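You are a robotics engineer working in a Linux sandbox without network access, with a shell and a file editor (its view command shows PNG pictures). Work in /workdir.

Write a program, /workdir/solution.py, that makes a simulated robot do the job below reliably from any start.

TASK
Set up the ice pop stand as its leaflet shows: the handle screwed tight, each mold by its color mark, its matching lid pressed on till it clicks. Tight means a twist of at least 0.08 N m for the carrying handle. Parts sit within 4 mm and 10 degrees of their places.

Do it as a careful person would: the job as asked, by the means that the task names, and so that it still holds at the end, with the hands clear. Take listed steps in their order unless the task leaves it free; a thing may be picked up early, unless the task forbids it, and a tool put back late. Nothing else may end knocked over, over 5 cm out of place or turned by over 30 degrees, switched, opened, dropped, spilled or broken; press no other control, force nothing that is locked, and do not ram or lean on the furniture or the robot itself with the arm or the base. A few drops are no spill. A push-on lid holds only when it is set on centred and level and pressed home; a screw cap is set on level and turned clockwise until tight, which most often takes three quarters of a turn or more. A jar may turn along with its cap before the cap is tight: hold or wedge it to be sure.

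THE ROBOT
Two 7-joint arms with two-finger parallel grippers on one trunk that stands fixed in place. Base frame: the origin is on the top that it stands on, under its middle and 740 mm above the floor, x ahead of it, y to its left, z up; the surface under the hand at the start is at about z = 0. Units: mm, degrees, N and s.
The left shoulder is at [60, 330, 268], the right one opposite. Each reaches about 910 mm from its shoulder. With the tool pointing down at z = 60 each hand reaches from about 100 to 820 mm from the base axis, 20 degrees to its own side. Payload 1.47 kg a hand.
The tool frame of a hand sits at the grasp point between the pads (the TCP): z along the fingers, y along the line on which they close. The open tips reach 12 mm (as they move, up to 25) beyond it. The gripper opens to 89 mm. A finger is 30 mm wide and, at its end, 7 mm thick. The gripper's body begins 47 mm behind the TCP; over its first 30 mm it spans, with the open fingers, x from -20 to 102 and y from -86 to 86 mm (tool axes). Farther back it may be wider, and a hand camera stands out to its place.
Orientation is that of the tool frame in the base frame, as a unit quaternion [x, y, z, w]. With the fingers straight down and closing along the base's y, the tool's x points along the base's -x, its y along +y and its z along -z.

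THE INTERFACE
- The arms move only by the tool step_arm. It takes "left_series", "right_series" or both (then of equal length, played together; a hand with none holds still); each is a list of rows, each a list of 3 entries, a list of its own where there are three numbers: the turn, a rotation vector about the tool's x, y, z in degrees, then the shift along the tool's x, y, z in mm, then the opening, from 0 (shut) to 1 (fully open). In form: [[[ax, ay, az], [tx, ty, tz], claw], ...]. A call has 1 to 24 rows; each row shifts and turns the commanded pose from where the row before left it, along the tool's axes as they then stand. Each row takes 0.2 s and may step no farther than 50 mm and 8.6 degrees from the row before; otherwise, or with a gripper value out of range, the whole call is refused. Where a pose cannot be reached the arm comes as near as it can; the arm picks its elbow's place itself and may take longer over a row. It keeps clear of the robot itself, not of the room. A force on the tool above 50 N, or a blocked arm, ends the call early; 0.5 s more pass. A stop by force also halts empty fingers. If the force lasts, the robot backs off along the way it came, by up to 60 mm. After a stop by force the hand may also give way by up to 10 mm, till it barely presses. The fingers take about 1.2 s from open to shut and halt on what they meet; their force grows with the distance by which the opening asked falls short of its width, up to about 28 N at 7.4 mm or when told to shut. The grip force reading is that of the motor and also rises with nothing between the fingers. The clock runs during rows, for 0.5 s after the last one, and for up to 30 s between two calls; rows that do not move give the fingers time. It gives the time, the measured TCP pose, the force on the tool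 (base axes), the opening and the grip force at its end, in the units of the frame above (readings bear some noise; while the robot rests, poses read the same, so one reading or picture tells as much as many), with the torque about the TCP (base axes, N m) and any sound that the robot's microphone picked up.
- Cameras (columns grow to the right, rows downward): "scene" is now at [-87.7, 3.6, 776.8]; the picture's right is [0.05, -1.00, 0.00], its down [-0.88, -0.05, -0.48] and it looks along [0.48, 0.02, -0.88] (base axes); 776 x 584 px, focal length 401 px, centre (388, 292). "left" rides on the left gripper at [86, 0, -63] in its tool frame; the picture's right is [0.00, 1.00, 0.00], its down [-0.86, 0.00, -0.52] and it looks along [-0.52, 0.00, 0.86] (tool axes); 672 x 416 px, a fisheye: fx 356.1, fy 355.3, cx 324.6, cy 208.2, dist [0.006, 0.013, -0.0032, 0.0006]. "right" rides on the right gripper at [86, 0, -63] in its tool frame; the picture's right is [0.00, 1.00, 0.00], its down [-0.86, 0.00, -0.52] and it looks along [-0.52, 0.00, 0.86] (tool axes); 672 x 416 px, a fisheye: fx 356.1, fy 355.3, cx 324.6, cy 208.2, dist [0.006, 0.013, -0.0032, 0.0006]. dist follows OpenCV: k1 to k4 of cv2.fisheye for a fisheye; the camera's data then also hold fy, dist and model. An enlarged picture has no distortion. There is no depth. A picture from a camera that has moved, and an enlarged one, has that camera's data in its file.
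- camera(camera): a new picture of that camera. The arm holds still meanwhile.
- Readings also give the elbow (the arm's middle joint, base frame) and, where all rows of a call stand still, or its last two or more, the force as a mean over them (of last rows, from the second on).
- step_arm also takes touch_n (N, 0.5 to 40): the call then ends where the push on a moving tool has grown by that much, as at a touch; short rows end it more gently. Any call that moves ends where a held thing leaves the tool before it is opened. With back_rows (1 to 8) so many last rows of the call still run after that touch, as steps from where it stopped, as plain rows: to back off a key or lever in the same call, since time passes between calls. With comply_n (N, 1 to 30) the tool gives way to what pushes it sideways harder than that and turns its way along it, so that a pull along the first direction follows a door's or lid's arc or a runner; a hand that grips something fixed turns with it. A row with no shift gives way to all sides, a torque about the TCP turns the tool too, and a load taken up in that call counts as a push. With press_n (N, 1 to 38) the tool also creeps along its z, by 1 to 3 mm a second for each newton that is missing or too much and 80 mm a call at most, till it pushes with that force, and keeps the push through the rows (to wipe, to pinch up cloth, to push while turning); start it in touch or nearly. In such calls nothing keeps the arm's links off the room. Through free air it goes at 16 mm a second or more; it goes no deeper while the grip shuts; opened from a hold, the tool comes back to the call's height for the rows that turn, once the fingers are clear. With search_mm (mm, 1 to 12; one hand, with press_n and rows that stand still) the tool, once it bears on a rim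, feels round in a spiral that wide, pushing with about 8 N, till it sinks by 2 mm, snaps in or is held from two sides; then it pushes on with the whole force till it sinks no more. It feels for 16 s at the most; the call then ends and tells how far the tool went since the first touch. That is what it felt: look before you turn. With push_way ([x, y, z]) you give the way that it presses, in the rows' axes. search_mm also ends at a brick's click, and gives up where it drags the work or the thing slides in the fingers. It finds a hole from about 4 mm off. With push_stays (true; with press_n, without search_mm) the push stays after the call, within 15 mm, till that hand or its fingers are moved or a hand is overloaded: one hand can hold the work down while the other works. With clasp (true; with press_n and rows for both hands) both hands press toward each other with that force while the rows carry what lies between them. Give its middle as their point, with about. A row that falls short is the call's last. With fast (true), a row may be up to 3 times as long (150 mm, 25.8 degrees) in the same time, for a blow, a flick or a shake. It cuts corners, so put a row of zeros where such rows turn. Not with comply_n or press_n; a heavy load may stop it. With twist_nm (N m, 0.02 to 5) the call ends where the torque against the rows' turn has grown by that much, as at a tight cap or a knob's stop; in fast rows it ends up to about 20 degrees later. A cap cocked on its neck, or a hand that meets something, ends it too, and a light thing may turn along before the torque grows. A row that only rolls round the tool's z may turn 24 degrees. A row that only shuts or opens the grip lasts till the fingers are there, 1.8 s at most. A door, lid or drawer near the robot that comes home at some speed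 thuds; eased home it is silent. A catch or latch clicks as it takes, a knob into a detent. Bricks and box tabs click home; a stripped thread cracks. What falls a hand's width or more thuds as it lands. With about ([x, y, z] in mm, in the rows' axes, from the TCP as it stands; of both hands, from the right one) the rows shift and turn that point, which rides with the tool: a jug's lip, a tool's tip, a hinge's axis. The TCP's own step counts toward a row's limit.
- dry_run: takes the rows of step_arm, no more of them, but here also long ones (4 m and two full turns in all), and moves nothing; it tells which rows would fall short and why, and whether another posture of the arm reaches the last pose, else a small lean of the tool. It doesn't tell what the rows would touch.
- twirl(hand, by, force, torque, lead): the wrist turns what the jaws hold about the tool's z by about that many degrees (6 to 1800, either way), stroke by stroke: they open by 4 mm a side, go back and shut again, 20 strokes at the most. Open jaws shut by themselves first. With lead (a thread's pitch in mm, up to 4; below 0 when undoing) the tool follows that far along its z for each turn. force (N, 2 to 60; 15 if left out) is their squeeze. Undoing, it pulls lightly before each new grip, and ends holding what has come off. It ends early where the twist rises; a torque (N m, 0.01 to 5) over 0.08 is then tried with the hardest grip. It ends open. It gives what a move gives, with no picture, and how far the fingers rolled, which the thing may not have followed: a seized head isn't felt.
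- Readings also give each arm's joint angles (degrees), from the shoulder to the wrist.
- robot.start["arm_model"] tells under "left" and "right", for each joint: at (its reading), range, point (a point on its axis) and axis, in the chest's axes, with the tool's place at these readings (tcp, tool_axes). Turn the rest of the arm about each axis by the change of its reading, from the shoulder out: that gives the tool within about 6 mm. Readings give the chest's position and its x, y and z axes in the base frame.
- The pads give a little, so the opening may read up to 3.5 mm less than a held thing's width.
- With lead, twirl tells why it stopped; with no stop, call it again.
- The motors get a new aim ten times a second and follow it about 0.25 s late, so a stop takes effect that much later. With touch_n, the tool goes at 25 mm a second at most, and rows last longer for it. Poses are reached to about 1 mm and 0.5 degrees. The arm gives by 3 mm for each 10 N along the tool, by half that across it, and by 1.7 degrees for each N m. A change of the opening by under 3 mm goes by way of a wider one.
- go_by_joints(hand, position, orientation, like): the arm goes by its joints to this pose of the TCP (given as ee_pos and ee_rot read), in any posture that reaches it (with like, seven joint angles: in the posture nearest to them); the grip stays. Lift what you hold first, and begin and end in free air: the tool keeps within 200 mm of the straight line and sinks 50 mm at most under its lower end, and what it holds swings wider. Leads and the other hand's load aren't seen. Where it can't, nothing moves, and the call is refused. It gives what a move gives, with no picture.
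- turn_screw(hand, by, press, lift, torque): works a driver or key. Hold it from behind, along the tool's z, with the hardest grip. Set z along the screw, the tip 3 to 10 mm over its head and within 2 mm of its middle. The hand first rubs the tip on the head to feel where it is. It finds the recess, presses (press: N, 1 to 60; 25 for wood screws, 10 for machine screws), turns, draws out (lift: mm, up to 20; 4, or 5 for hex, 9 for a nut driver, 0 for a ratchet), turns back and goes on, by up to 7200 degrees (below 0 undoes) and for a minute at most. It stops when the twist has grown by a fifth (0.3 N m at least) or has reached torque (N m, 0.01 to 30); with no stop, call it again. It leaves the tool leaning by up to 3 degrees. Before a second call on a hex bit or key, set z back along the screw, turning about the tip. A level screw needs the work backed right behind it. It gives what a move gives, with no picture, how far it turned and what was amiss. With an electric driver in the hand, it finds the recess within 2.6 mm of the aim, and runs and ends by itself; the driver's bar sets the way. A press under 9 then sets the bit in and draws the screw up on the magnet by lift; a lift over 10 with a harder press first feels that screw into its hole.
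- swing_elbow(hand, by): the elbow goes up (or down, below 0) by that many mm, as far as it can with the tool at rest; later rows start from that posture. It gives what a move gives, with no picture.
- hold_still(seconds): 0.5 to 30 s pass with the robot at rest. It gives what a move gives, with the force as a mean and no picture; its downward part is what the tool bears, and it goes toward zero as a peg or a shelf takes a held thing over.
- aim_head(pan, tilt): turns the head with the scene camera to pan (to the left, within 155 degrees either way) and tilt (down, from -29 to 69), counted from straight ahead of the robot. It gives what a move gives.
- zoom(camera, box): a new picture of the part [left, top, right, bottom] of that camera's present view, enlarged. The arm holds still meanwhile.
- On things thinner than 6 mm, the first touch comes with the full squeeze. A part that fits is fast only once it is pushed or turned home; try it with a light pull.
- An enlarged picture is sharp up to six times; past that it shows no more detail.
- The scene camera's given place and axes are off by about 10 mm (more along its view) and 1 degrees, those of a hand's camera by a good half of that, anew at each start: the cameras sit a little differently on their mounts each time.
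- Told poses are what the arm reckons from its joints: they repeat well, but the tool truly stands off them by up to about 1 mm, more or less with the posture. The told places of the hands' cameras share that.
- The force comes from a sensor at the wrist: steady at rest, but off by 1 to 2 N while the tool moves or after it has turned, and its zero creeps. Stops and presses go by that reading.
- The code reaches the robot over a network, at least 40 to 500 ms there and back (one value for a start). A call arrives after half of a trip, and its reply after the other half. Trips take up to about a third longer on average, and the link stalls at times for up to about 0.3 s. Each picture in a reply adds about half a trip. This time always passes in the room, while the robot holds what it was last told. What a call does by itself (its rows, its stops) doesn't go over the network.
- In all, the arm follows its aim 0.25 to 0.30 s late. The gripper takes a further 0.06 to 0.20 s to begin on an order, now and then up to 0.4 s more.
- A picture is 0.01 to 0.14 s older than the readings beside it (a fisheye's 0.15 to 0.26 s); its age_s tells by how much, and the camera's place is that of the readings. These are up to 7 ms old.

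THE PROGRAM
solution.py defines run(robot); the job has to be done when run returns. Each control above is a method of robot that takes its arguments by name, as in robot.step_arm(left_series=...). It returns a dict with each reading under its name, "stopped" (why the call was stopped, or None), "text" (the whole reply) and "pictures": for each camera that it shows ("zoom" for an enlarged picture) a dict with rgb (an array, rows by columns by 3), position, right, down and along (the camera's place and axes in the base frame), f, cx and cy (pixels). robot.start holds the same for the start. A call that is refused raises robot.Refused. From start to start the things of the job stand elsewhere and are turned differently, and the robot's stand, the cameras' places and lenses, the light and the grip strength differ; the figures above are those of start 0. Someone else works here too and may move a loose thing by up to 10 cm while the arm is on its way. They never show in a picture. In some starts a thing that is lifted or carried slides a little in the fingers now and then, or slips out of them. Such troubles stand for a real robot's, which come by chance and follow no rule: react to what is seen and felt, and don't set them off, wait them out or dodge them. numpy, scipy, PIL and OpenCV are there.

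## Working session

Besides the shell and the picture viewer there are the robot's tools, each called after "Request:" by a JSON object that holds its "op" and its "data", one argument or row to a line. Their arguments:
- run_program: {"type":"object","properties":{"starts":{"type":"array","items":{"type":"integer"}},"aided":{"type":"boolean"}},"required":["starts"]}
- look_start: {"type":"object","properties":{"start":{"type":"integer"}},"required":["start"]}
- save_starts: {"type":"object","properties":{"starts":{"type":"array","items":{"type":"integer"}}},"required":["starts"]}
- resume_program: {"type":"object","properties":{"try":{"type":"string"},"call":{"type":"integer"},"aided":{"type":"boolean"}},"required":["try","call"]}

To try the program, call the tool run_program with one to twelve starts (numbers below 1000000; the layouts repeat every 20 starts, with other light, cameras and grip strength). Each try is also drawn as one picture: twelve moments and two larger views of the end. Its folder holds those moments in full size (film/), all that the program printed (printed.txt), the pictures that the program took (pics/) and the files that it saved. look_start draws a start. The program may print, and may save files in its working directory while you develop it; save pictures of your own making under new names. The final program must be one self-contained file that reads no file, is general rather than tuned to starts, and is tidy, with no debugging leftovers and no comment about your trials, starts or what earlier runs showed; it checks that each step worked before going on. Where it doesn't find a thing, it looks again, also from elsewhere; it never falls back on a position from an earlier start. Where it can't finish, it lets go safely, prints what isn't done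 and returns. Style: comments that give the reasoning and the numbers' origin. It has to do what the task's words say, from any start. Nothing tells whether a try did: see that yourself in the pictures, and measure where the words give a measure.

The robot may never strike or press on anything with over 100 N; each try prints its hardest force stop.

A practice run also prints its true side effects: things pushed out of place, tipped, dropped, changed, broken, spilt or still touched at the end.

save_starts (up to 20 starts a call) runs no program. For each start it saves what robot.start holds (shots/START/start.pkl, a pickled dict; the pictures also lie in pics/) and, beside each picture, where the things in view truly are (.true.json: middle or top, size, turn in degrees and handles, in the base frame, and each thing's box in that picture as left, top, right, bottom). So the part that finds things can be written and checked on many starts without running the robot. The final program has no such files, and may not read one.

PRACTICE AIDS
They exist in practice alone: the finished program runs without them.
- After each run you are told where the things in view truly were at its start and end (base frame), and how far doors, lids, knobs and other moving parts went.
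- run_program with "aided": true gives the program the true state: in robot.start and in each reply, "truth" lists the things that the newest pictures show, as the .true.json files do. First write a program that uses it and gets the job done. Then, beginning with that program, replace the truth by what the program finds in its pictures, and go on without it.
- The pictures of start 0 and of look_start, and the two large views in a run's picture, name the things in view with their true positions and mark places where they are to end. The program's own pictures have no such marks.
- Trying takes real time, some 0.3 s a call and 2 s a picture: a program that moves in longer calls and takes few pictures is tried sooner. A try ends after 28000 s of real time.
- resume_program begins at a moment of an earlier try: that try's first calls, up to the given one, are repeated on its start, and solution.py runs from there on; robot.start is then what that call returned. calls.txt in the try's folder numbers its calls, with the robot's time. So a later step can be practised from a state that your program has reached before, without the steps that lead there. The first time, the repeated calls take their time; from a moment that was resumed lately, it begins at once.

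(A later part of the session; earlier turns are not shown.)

```bash
cd /workdir; wc -l src/*.py
```

```text
   159 src/10_geometry.py
   102 src/20_shapes.py
   351 src/30_vision.py
   161 src/40_arm.py
   234 src/50_rig.py
   481 src/60_survey.py
   348 src/70_plan.py
   424 src/80_job.py
  2260 total
```

```bash
cd /workdir; cat src/10_geometry.py src/20_shapes.py
```

```text
import contextlib
import itertools
import re

import cv2
import numpy as np
from scipy.optimize import least_squares, linear_sum_assignment
from scipy.spatial.distance import cdist
from scipy.spatial.transform import Rotation

# ---------------------------------------------------------------------------
# Poses: 4 x 4 matrices; mm and degrees throughout
# ---------------------------------------------------------------------------


def shift(x=0.0, y=0.0, z=0.0):
    pose = np.eye(4)
    pose[:3, 3] = x, y, z
    return pose


def turn(x=0.0, y=0.0, z=0.0):
    """A turn by the rotation vector (x, y, z)."""
    pose = np.eye(4)
    pose[:3, :3] = cv2.Rodrigues(np.radians([x, y, z]))[0]
    return pose


def inverse(pose):
    return np.linalg.inv(pose)


def carry(pose, points):
    """Points given in a pose's own frame, in the frame that the pose is given in."""
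    return np.asarray(points, float) @ pose[:3, :3].T + pose[:3, 3]


def rotation_vector(matrix):
    return Rotation.from_matrix(matrix[:3, :3]).as_rotvec(degrees=True)


def nudge(pose, change, pivot=None):
    """The pose shifted by change[:3] and turned by change[3:] about a pivot, in the outer axes."""
    pivot = pose[:3, 3] if pivot is None else pivot
    return shift(*(pivot + change[:3])) @ turn(*change[3:]) @ shift(*-pivot) @ pose


def level_with(pose, other):
    """The pose moved straight up or down to the other's height."""
    return shift(z=other[2, 3] - pose[2, 3]) @ pose


def raised(pose, height):
    """The pose moved straight up to a height, if it is lower."""
    return shift(z=max(0.0, height - pose[2, 3])) @ pose


def heading(pose):
    """How far a pose is turned about the vertical, read off its y axis."""
    return np.degrees(np.arctan2(-pose[0, 1], pose[1, 1]))


def angle_between(a, b):
    return np.degrees(np.arctan2(np.linalg.norm(np.cross(a, b)), np.dot(a, b)))


def distance(a, b):
    return np.linalg.norm(a[:3, 3] - b[:3, 3])


def misturn(a, b):
    return np.degrees(np.arccos(np.clip((np.sum(a[:3, :3] * b[:3, :3]) - 1) / 2, -1, 1)))


def pointing_down(yaw=0.0, lean=0.0):
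    """The tool from above. At yaw 0 its camera is on the -x side; it leans toward the camera."""
    return turn(z=yaw) @ turn(y=180.0 - lean)


def glide(start, goal, shares, extra_roll=0.0):
    """Poses at these shares of the way: z swings the short way while the tool rolls about it."""
    swing = np.cross(start[:3, 2], goal[:3, 2])
    swing *= angle_between(start[:3, 2], goal[:3, 2]) / (np.linalg.norm(swing) + 1e-12)
    roll = heading(inverse(turn(*swing) @ start) @ goal) + extra_roll
    poses = np.array([turn(*(s * swing)) @ start @ turn(z=s * roll) for s in shares])
    poses[:, :3, 3] = start[:3, 3] + np.outer(shares, goal[:3, 3] - start[:3, 3])
    return poses


def stepped(start, corners, stride, twist=8.0):
    """Poses from the start through the corners, at most stride mm and twist degrees apart."""
    poses = []
    for corner in corners:
        size = max(distance(start, corner) / stride, misturn(start, corner) / twist)
        count = max(1, int(np.ceil(size)))
        poses.extend(glide(start, corner, np.arange(1, count + 1) / count))
        start = corner
    return poses


def grid(step, x=0.0, y=0.0, z=0.0):
    """All shifts, in steps, of up to x, y and z either way."""
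    return np.array(list(itertools.product(*[np.arange(-(r // step), r // step + 1) * step for r in (x, y, z)])))


# A box is the matrix that takes the cube from -1 to 1 onto it, so pose @ box moves it.

def box(x, y, z):
    """The box between these limits."""
    limits = np.array([x, y, z], float)
    return shift(*limits.mean(1)) @ np.diag([*np.ptp(limits, axis=1) / 2, 1.0])


def beam(a, b, half_width):
    """A square beam from point a to point b that reaches on past both by most of its half width."""
    length = np.linalg.norm(b - a)
    lean = np.cross((0, 0, 1), b - a)
    lean *= angle_between((0, 0, 1), b - a) / (np.linalg.norm(lean) + 1e-12)
    across = -half_width, half_width
    return shift(*a) @ turn(*lean) @ box(across, across, (-0.8 * half_width, length + 0.8 * half_width))


def grown(solid, margin):
    return solid @ np.diag([*(1 + margin / np.linalg.norm(solid[:3, :3], axis=0)), 1.0])


def lowest(boxes):
    return (boxes[..., 2, 3] - np.abs(boxes[..., 2, :3]).sum(-1)).min()


def gap(some, others, enough=40.0):
    """The least room between two sets of boxes, by separating axes; below 0 where they overlap."""
    some, others = np.reshape(some, (-1, 4, 4)), np.reshape(others, (-1, 4, 4))
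    apart = others[None, :, :3, 3] - some[:, None, :3, 3]
    extent = np.abs(some[:, None, :3, :3]).sum(3) + np.abs(others[None, :, :3, :3]).sum(3)
    i, j = np.nonzero((np.abs(apart) - extent).max(2) < enough)
    if not len(i):
        return enough
    a, b = some[i, :3, :3].transpose(0, 2, 1), others[j, :3, :3].transpose(0, 2, 1)
    axes = np.concatenate([a, b, np.cross(a[:, :, None], b[:, None]).reshape(-1, 9, 3)], 1)
    length = np.linalg.norm(axes, axis=2)
    room = (np.abs(np.einsum("pak,pk->pa", axes, apart[i, j]))
            - np.abs(axes @ np.concatenate([a, b], 1).transpose(0, 2, 1)).sum(2))
    return min(enough, np.where(length > 1e-3, room / (length + 1e-9), -np.inf).max(1).min())


def blocked(eye, points, boxes):
    """Which points a box hides from the eye. A box that a point merely rests on does not count."""
    if not len(boxes) or not len(points):
        return np.zeros(len(points), bool)
    into = inverse(np.asarray(boxes))
    origin = (into[:, :3, :3] @ eye + into[:, :3, 3])[:, None]
    way = (points - eye) @ into[:, :3, :3].transpose(0, 2, 1) + 1e-12
    low, high = (-1 - origin) / way, (1 - origin) / way
    enter, leave = np.minimum(low, high).max(2), np.maximum(low, high).min(2)
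    end = 1 - 4.0 / np.linalg.norm(points - eye, axis=1)
    return ((enter < leave) & (enter > 0) & (enter < end)).any(0)


# ---------------------------------------------------------------------------
# The parts, measured in close-up pictures. Each has z up as it is fitted, y along its width
# and x across it.
# ---------------------------------------------------------------------------

LEAFLET_ORDER = ("yellow", "blue", "pink", "purple", "black", "green")

STAND_TOP = 37.0        # the stand's frame is in the middle of its top face
SLOT_DEPTH = 29.5
STUD_HEIGHT = 12.0
SEATS = [(row, column) for row in (1, -1) for column in (-1, 0, 1)]
SEAT_PITCH = 66.0
SLOT_ROW = 32.0
MARK_ROW = 50.5
MOLD_LENGTH = 85.0      # a mold's frame is in the middle of its rim
STICK_LENGTH = 62.0     # a lid's frame is under its plate
PLUG_LENGTH = 6.0
TAB_TOP = 44.0
HANDLE_LENGTH = 143.0   # the handle's frame is in the mouth of its socket
BOARD_TOP = 10.0
RACK_TOP = 80.0
RACK_PLACES = [(row * 34.0, column * 76.0) for row in (1, -1) for column in (-1, 0, 1)]
RING = 32               # points round each level of a piece


def piece(power, *levels):
    """Points of a convex piece through superellipses, each (z, size in x, size in y).

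    The power is 2 for a round piece; the higher it is, the sharper are the corners.
    """
    angles = np.arange(RING) * 2 * np.pi / RING
    ring = np.stack([np.cos(angles), np.sin(angles)], 1).round(9)
    ring = np.sign(ring) * np.abs(ring) ** (2 / power)
    return np.concatenate([np.c_[ring * (x / 2, y / 2), np.full(len(ring), z)] for z, x, y in levels])


# What the cameras look for: lists of convex pieces. Of the stand, these are its colour marks.
SHAPES = {
    "stand": [piece(200, (0, 9, 34)) + (row * MARK_ROW, column * SEAT_PITCH, 0) for row, column in SEATS],
    "mold": [piece(5, (0, 23.6, 45.6), (-83, 19.6, 37.6), (-MOLD_LENGTH, 16.5, 34.5))],
    "lid": [piece(30, (0, 28, 50), (1.3, 30, 52), (2.7, 30, 52), (4, 28, 50)),
            piece(8, (4, 10, 22), (42, 10, 22), (43.4, 8.8, 20.8), (TAB_TOP, 6, 18)),
            piece(200, (0, 17.5, 35), (-4, 17.5, 35), (-PLUG_LENGTH, 13.5, 31)),
            piece(200, (-PLUG_LENGTH, 3, 11), (-59, 3, 11), (-STICK_LENGTH, 1.5, 6))],
    "handle": [piece(2, (0, 16, 16), (13, 16, 16), (14, 14, 14)),
               piece(2, (14, 12, 12), (117, 12, 12)),
               piece(2, (117, 24, 24), (121, 32, 32), (138, 32, 32), (HANDLE_LENGTH, 24, 24))],
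}
KNOB_MIDDLE = 130.0     # from any side the handle's knob looks much like this ball
BALL = [piece(2, *[(16.5 * np.sin(a), 33 * np.cos(a), 33 * np.cos(a)) for a in np.radians(range(-75, 76, 15))])]
SLOTS = [piece(200, (0, 24, 44)) + (row * SLOT_ROW, column * SEAT_PITCH, 0) for row, column in SEATS]

# What the hands keep clear of: boxes. Four of them make an octagon round the handle's knob.
SOLIDS = {
    "stand": np.array([box((-60, 60), (-105, 105), (-STAND_TOP, 0))]),
    "mold": np.array([box((-12, 12), (-23, 23), (-42, 0)), box((-11, 11), (-21, 21), (-MOLD_LENGTH, -42))]),
    "lid": np.array([box((-15, 15), (-26, 26), (0, 4)), box((-5, 5), (-11, 11), (4, TAB_TOP)),
                     box((-9, 9), (-18, 18), (-PLUG_LENGTH, 0)), box((-2, 2), (-6, 6), (-STICK_LENGTH, 0))]),
    "handle": np.array([box((-7, 7), (-7, 7), (0, 117))]
                       + [turn(z=a) @ box((-16, 16), (-6.7, 6.7), (117, HANDLE_LENGTH)) for a in range(0, 180, 45)]),
}
MIDDLES = {"stand": 0.0, "mold": -MOLD_LENGTH / 2, "lid": 4.0, "handle": 85.0}   # along z, as seen

CLUTTER = box((-200, 900), (-900, 900), (-40, 33))  # the table, and the boards with their rails
# The robot's fixed parts: foot, plate and pole under its head, and the arms' columns as octagons.
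TRUNK = [box((-52, 52), (-52, 52), (0, 60)), box((-100, 78), (-30, 30), (55, 112)), box((-60, 28), (-22, 22), (100, 800))]
POSTS = (0, 0), (60, 330), (60, -330)
TRUNK += [shift(*post) @ turn(z=a) @ box((-65, 65), (-27, 27), (0, 400)) for post in POSTS[1:] for a in (0, 45, 90, 135)]
# In the frame of the rack's six places. It is open in front, with a board to either side; behind it
# the leaflet leans back to the wall.
RACK = box((-65, 75), (-115, 115), (-RACK_TOP, 0))
RACK_PLATES = [box((-62, 75), (-115, 115), (-5, 0)), box((-65, 75), (-118, 118), (-RACK_TOP, -74)),
               box((-62, 75), (104, 113), (-74, -5)), box((-62, 75), (-113, -104), (-74, -5))]
BOARDS = [box((-235, 20), side, (-RACK_TOP, BOARD_TOP - RACK_TOP - 1)) for side in ((130, 325), (-325, -130))]
LEAFLET = shift(75, 0, -RACK_TOP) @ turn(y=26) @ box((0, 100), (-250, 240), (0, 310))
WALL = box((255, 500), (-1500, 1500), (-100, 1200))


class Part:
    """A part: where it is, and whether it is fitted."""

    def __init__(self, kind, colour):
        self.kind, self.colour = kind, colour
        self.name = f"{colour} {kind}" if colour in LEAFLET_ORDER else kind
        self.shape, self.solid = SHAPES[kind], SOLIDS[kind]
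        self.pose = None        # None while it is lost
        self.hint = None        # about where it should be then
        self.home = None        # where it was last picked up
        self.searches = 0       # that did not find it
        self.fitted = False

    def found(self, support, pose, needed):
        """Take a pose that a search has given; if it is in doubt, only as a hint for a closer look."""
        if support > needed:
            self.pose = pose
        elif self.hint is None:
            self.hint = pose

    def middle(self, pose=None):
        return carry(self.pose if pose is None else pose, (0, 0, MIDDLES[self.kind]))
```

```bash
cd /workdir; cat src/30_vision.py
```

```text
# ---------------------------------------------------------------------------
# Vision: a known shape is searched for by the contrast along its outline, then fitted to edges
# ---------------------------------------------------------------------------

# Hue and saturation after white balance. Wood and grey are there to compete with the parts.
TINTS = {name: saturation * np.exp(1j * np.radians(hue)) for name, hue, saturation in (
    ("yellow", 47, 0.88), ("blue", 227, 0.72), ("pink", 333, 0.58), ("purple", 268, 0.61),
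    ("green", 133, 0.61), ("wood", 34, 0.53), ("shaded wood", 29, 0.66), ("grey", 0, 0.0))}
DARK = 0.36             # black parts show about 0.23 of white, shaded white 0.5 and more


def white_of(rgb):
    """A camera's colour for white: the bright, pale, unclipped pixels (table, stand, wall)."""
    pixels = rgb[::3, ::3].reshape(-1, 3).astype(np.float32)
    top = pixels.max(1)
    pale = pixels[(pixels.min(1) > 0.55 * top) & (top < 250)]
    return np.median(pale[pale.sum(1) >= np.percentile(pale.sum(1), 60)], 0)


def sample(image, uv):
    """Interpolated values of an image at an array (rows, columns, 2) of pixel positions."""
    return cv2.remap(image, uv.astype(np.float32) - 0.5, None, cv2.INTER_LINEAR,
                     borderMode=cv2.BORDER_REPLICATE)


def distinct(found, count, middle=(0, 0, 0)):
    """The first few poses that a search has found whose middles are 25 mm apart."""
    poses = []
    for _, pose in found:
        if len(poses) < count and all(np.linalg.norm(carry(pose - known, middle)) > 25 for known in poses):
            poses.append(pose)
    return poses


class View:
    """A picture with its camera. The mount is the frame in which the camera's error is constant."""

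    def __init__(self, picture, mount, white, error, hands=()):
        self.picture, self.mount = picture, mount
        balanced = picture["rgb"].astype(np.float32) / white
        self.image = cv2.GaussianBlur(balanced, (0, 0), 0.7)
        # A lens blurs light, not pixel values: only with the gamma undone does an edge keep its place.
        self.light = cv2.GaussianBlur(balanced ** 2.2, (0, 0), 0.7)
        self.hands = list(hands)    # boxes round the robot's hands as they stood
        self.maps = {}
        self.fresh = None           # where it differs from an earlier picture, from 0 to 1
        self.correct(error)

    def correct(self, error):
        """Put the camera where it truly is: off its told place by a shift and a turn."""
        told = np.array([self.picture[axis] for axis in ("right", "down", "along")])
        self.origin = self.picture["position"] + self.mount @ error[:3]
        self.axes = told @ turn(*(self.mount @ error[3:]))[:3, :3].T

    def compare(self, before):
        """Mark what has changed since a picture from the same place; searches then heed only that.
        Grain and soft shadows change a pixel by under 0.05 of white."""
        if before.image.shape == self.image.shape:
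            change = np.abs(cv2.GaussianBlur(self.image - before.image, (0, 0), 1.0)).max(2)
            self.fresh = cv2.dilate(np.clip(10 * change - 0.5, 0, 1), np.ones((7, 7)))
        return self

    def project(self, points):
        lens = self.picture
        x, y, z = np.moveaxis((points - self.origin) @ self.axes.T, -1, 0)
        if lens.get("model") == "fisheye":
            radius = np.hypot(x, y) + 1e-9
            angle = np.arctan2(radius, z)
            scale = angle * np.polyval([*lens["dist"][::-1], 1.0], angle ** 2) / radius
        else:
            scale = 1.0 / np.maximum(z, 1.0)
        return np.stack([lens["cx"] + lens["f"] * x * scale,
                         lens["cy"] + lens.get("fy", lens["f"]) * y * scale], -1)

    def slopes(self, points):
        """Pixels per mm that each point moves along the base's axes: (points, 2, 3)."""
        here = self.project(points)
        return np.stack([self.project(points + 0.1 * axis) - here for axis in np.eye(3)], -1) / 0.1

    def pixels_per_mm(self, point):
        return self.picture["f"] / np.linalg.norm(point - self.origin)

    def shows(self, uv, border=4):
        """Which pixel positions are in the picture."""
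        return ((uv > border) & (uv < np.array(self.image.shape[1::-1]) - border)).all(-1)

    def tint(self):
        """Hue and saturation as one complex number. In the darkest pixels they are mostly grain."""
        hue, saturation, value = cv2.split(cv2.cvtColor(self.image, cv2.COLOR_RGB2HSV))
        return saturation * value / (value + 0.02) * np.exp(1j * np.radians(hue))

    def shares(self):
        """For each colour and pixel, from 0 to 1, how surely it is of that colour. "any" is any
        of the six but black, which slots and shadows look like too."""
        tint = self.tint()
        votes = {name: np.exp(-np.abs(tint - TINTS[name]) ** 2 / 0.04, dtype=np.float32) for name in TINTS}
        total = sum(votes.values()) + 1e-9
        votes["any"] = sum(votes[name] for name in LEAFLET_ORDER if name != "black")
        votes["black"] = votes["grey"] / (1 + np.exp(np.minimum((self.image.max(2) - DARK) / 0.04, 30)))
        return {name: votes[name] / total for name in (*LEAFLET_ORDER, "any")}

    def maps_of(self, colour):
        """The maps made for a colour. They are large, so only one colour's are kept."""
        if colour not in self.maps:
            self.maps = {colour: {}}
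        return self.maps[colour]

    def likeness(self, colour, blur):
        """A colour's share or, for None, the picture itself, blurred."""
        maps = self.maps_of(colour)
        if blur not in maps:
            maps[blur] = cv2.GaussianBlur(self.shares()[colour] if colour else self.image, (0, 0), blur)
        return maps[blur]

    def tinge(self, colour):
        """Like a colour's share, but it fades only slowly where glare washes it out, as on edges."""
        maps = self.maps_of(colour)
        if "tinge" not in maps:
            tint, tinge = self.tint(), self.shares()[colour]
            for name in LEAFLET_ORDER if colour == "any" else (colour,):
                if name == "black":
                    more = np.minimum(1, 2.8 * (DARK + 0.2 - self.image.max(2))) - 1.5 * np.abs(tint)
                else:
                    more = np.minimum(1, (tint / TINTS[name]).real) - 1.6 * np.abs((tint / TINTS[name]).imag)
                tinge = np.maximum(tinge, more, dtype=np.float32)
            maps["tinge"] = tinge
        return maps["tinge"]


class Finder:
    """Looks for one shape in some views; boxes in the way hide parts of its outline."""

    def __init__(self, views, shape, colour, in_the_way=(), least_seen=0.0):
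        self.views, self.shape, self.colour = views, shape, colour
        self.in_the_way = list(in_the_way)
        self.least_seen = least_seen    # if a smaller share of the outline is in view, support suffers

    def outline(self, view, pose, spacing):
        """Points on the silhouette that nothing hides, their pixels and outward normals, and how
        many points the whole silhouette has."""
        pieces = [carry(pose, points) for points in self.shape]
        # Hulls are taken in a flat picture aimed at the shape, where straight edges stay straight.
        ahead = np.concatenate(pieces).mean(0) - view.origin
        ahead /= np.linalg.norm(ahead)
        side = np.cross(view.axes[1], ahead)
        basis = np.array([side, np.cross(ahead, side), ahead])

        def flatten(points):
            x = (points - view.origin) @ basis.T
            return view.picture["f"] * x[:, :2] / np.maximum(x[:, 2:], 1.0)

        hulls = []
        for points in pieces:
            ring = cv2.convexHull(flatten(points).astype(np.float32), returnPoints=False).ravel()
            hulls.append(points[np.append(ring, ring[0])])
        rims = [flatten(hull) for hull in hulls]
        points, ways, owners = [], [], []
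        for own, (hull, rim) in enumerate(zip(hulls, rims)):
            run = np.append(0, np.cumsum(np.hypot(*np.diff(rim, axis=0).T)))
            at = np.arange(min(spacing, run[-1]) / 2, run[-1], spacing)
            points.append(np.stack([np.interp(at, run, hull[:, i]) for i in range(3)], 1))
            ways.append(np.diff(hull, axis=0)[np.searchsorted(run, at, "right") - 1])
            owners.append(np.full(len(at), own))
        points, ways, owners = map(np.concatenate, (points, ways, owners))
        flat, outer = flatten(points), np.ones(len(points), bool)
        for own, rim in enumerate(rims):
            edge, off = np.diff(rim, axis=0), flat[:, None] - rim[:-1]
            depth = (edge[:, 0] * off[..., 1] - edge[:, 1] * off[..., 0]) / (np.hypot(*edge.T) + 1e-9)
            outer &= (owners == own) | (depth.min(1) < -1.5)
        seen = outer & ~blocked(view.origin, points, self.in_the_way + view.hands)
        points, ways = points[seen], ways[seen]
        uv = view.project(points)
        along = view.project(points + 0.1 * ways / np.linalg.norm(ways, axis=1)[:, None]) - uv
        normals = along[:, ::-1] * (1, -1) / (np.hypot(*along.T)[:, None] + 1e-12)
        return points, uv, normals, outer.sum()

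    def contrast(self, view, pose, offsets, step):
        """How well the outline parts the shape from its ground, for each of many small shifts:
        the sums over its points, and how many count."""
        scale = view.pixels_per_mm(pose[:3, 3])
        points, uv, normals, whole = self.outline(view, pose, 4.0 * scale)
        if not len(points):
            return np.zeros((2, len(offsets)))
        uv = uv + (offsets @ view.slopes(points).reshape(-1, 3).T).reshape(len(offsets), -1, 2)
        reach = max(1.5, 0.6 * step * scale)
        image = view.likeness(self.colour, 0.5 * round(reach))
        across = sample(image, uv - reach * normals) - sample(image, uv + reach * normals)
        if self.colour is None:
            # White and steel have no colour of their own: any clean edge along the outline
            # counts, however faint, but print and wood grain, which also change along it, do not.
            way = 1.5 * reach * normals[:, ::-1] * (1, -1)
            along = np.linalg.norm(sample(image, uv - way) - sample(image, uv + way), axis=2)
            across = np.linalg.norm(across, axis=2)
            across = (across - along) / (across + along + 0.04)
        if view.fresh is not None:
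            across *= 0.2 + 0.8 * sample(view.fresh, uv)
        seen = view.shows(uv)
        # A mostly hidden outline must not win on the strength of a few points.
        return np.array([(across * seen).sum(1), np.maximum(seen.sum(1), 0.5 * whole)])

    def search(self, seeds, offsets, step):
        """The best shift of each seed pose, as (score, pose), the best first."""
        found = []
        for seed in seeds:
            total, count = sum(self.contrast(view, seed, offsets, step) for view in self.views)
            score = total / np.maximum(count, 1)
            found.append((float(score.max()), shift(*offsets[score.argmax()]) @ seed))
        return sorted(found, key=lambda item: -item[0])

    def edges(self, view, pose, reach):
        """The picture's edges within reach (pixels) of the outline: the outline's points and
        normals, the pixels matched, and how clear each match is (0 to 1)."""
        points, uv, normals, _ = self.outline(view, pose, 3.0)
        seen = view.shows(uv)
        points, uv, normals = points[seen], uv[seen], normals[seen]
        if not len(points):
            return points, normals, uv, np.zeros(0)
        scale, reach = view.pixels_per_mm(pose[:3, 3]), int(np.ceil(reach))
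        deep = int(max(3, 3.5 * scale))     # glossy parts mirror their ground for 3 mm from the outline
        lines = uv[:, None] + np.arange(-reach - deep, reach + 4)[:, None] * normals[:, None]
        way = max(1.0, 0.4 * scale) * normals[:, None, ::-1] * (1, -1)

        def profile(image):
            return np.mean([sample(image, lines + side * way) for side in (-2, -1, 0, 1, 2)], 0)

        def at(values, offset):
            return values[:, deep + offset:deep + offset + 2 * reach + 1]

        def slope(values, offset):
            return np.linalg.norm(at(values, offset + 1) - at(values, offset - 1), axis=2)

        light, strength = profile(view.light), slope(profile(view.image), 0)
        before, here, after = [slope(light, offset) for offset in (-1, 0, 1)]
        clear = strength / (strength + 0.04) * (here >= before) * (here > after)
        if self.colour is not None:
            tinge = profile(view.tinge(self.colour))
            inside = np.max([at(tinge, -2), at(tinge, -3), np.mean([at(tinge, -k) for k in range(2, deep + 1)], 0)], 0)
            clear *= np.sqrt(np.clip(2.0 * (inside - np.minimum(at(tinge, 2), at(tinge, 3))) - 0.1, 0, 1))
            clear *= strength ** 2 / (strength ** 2 + 0.03 ** 2)
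        offsets = np.arange(-reach, reach + 1)
        best = np.arange(len(points)), (clear * np.exp(-0.5 * (offsets / (reach + 1.0)) ** 2)).argmax(1)
        bend = np.minimum(before[best] - 2 * here[best] + after[best], -1e-6)
        offset = offsets[best[1]] + np.clip(0.5 * (before[best] - after[best]) / bend, -0.5, 0.5)
        return points, normals, uv + offset[:, None] * normals, clear[best]

    def fit(self, guess, spread, frame=None, reach=4.0):
        """Fit a pose to the edges: (support, pose).

        spread tells how far the guess may be off, in mm along and degrees about the axes of a
        frame (by default the base's axes at the guess); reach, how far off (mm) edges are looked
        for at first.
        """
        frame = shift(*guess[:3, 3]) if frame is None else frame
        pivot, axes = frame[:3, 3], np.kron(np.eye(2), frame[:3, :3])
        stiffness = axes @ np.diag(1.0 / np.square(spread)) @ axes.T
        change, pose = np.zeros(6), guess
        for share in (1.0, 1.0, 0.7, 0.7, 0.5, 0.35, 0.25, 0.0):
            matrix, pull = stiffness.copy(), -stiffness @ change
            for view in self.views:
                scale = view.pixels_per_mm(pivot)
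                # Neighbouring points err together: 8 mm of outline make one measure, which is
                # good to 0.25 mm and a thousandth of the distance.
                trust = 3.0 / (8 * scale) / (scale * (0.25 + np.linalg.norm(pivot - view.origin) / 1000)) ** 2
                pixels = max(2.0, 0.8 * scale, share * reach * scale)
                points, normals, found, clear = self.edges(view, pose, pixels)
                if len(points):
                    miss = ((found - view.project(points)) * normals).sum(1)
                    slope = np.einsum("pi,pij->pj", normals, view.slopes(points))
                    slope = np.hstack([slope, np.radians(np.cross(points - pivot - change[:3], slope))])
                    weight = trust * clear / (1 + (miss / (0.4 * pixels)) ** 2)
                    matrix += slope.T @ (weight[:, None] * slope)
                    pull += slope.T @ (weight * miss)
            change += np.linalg.solve(matrix, pull)
            pose = nudge(guess, change, pivot)
        return self.support(pose), pose

    def support(self, pose):
        """The share of the outline in view that has an edge within 1 mm, or 1.5 pixels."""
        hits = [[]]
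        for view in self.views:
            near = max(1.5, view.pixels_per_mm(pose[:3, 3]))
            points, _, found, clear = self.edges(view, pose, near + 0.5)
            hits.append((np.linalg.norm(found - view.project(points), axis=1) < near) & (clear > 0.3))
        hits = np.concatenate(hits)
        whole = sum(self.outline(view, pose, 3.0)[3] for view in self.views) if self.least_seen else 0
        share = hits.sum() / max(len(hits), 40, self.least_seen * whole)
        # With no colour to tell them by, stray edges fit more easily: squared, the shares compare.
        return share if self.colour else share ** 2

    def best(self, seeds, offsets, step, spread, frame=None, tries=2):
        """Search, then fit the best few: (support, pose)."""
        found = self.search(seeds, offsets, step)[:tries]
        reach = np.clip(3.0, step, 1.5 * step)
        return max((self.fit(pose, spread, frame, reach) for _, pose in found), key=lambda item: item[0])

    def scan(self, seeds, offsets, step, spread):
        """The same for rows of like things, which also fit fairly well one place off: a dozen
        places are each tried at finer turns."""
        fits = [self.best([pose @ turn(z=yaw) for yaw in (-4, -2, 0, 2, 4)], grid(2, 6, 6), 2, spread, tries=1)
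                for pose in distinct(self.search(seeds, offsets, step), 12)]
        return max(fits, key=lambda item: item[0])


class KnobFinder(Finder):
    """Looks for a round outline whose middle is white."""

    def contrast(self, view, pose, offsets, step):
        total, count = super().contrast(view, pose, offsets, step)
        middle = sample(view.likeness(None, 8), view.project(pose[:3, 3] + offsets)[None])[0]
        return np.array([total * (middle.min(1) > np.maximum(0.8 * middle.max(1), DARK)), count])


def calibrate(views, sightings, stand, spread):
    """A camera's error from its views of the stand's marks: (error, stand's pose, worst slack).

    sightings holds the stand as each view alone shows it; spread, how far the stand may be off
    in x, y, z and heading. Each view gets some slack, since the arm stands up to 1 mm off.
    """
    marks, matches = Finder(views, SHAPES["stand"], "any"), []
    for view, sighting in zip(views, sightings):
        points, normals, found, clear = marks.edges(view, sighting, 2.0)
        good = clear > 0.3
        matches.append((carry(inverse(sighting), points[good]), normals[good], found[good]))

    def placed(values):
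        return nudge(stand, np.array([*values[6:9], 0, 0, values[9]]))

    def misses(values):
        slack = values[10:].reshape(-1, 3)
        # What is expected beforehand: the mount within 8 mm and 0.7 degrees, the arm within 0.5 mm.
        rows = [values[:3] / 8.0, values[3:6] / 0.7, values[6:10] / spread, slack.ravel() / 0.5]
        for view, off, (points, normals, found) in zip(views, slack, matches):
            view.correct(values[:6])
            miss = ((view.project(carry(placed(values), points) + off) - found) * normals).sum(1)
            rows.append(miss / 2.0)
        return np.concatenate(rows)

    values = least_squares(misses, np.zeros(10 + 3 * len(views))).x
    misses(values)
    return values[:6], placed(values), np.abs(values[10:]).max()


def patches(amount, points, count):
    """The middles of the largest patches of an amount (0 to 1) on a map of points 4 mm apart."""
    amount, found = cv2.GaussianBlur(amount.astype(np.float32), (0, 0), 2.5), []
    while len(found) < count and amount.max() > 0.15:
        found.append(points[np.unravel_index(amount.argmax(), amount.shape)])
        amount[np.linalg.norm(points - found[-1], axis=2) < 40] = 0
    return np.reshape(found, (-1, 3))
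```

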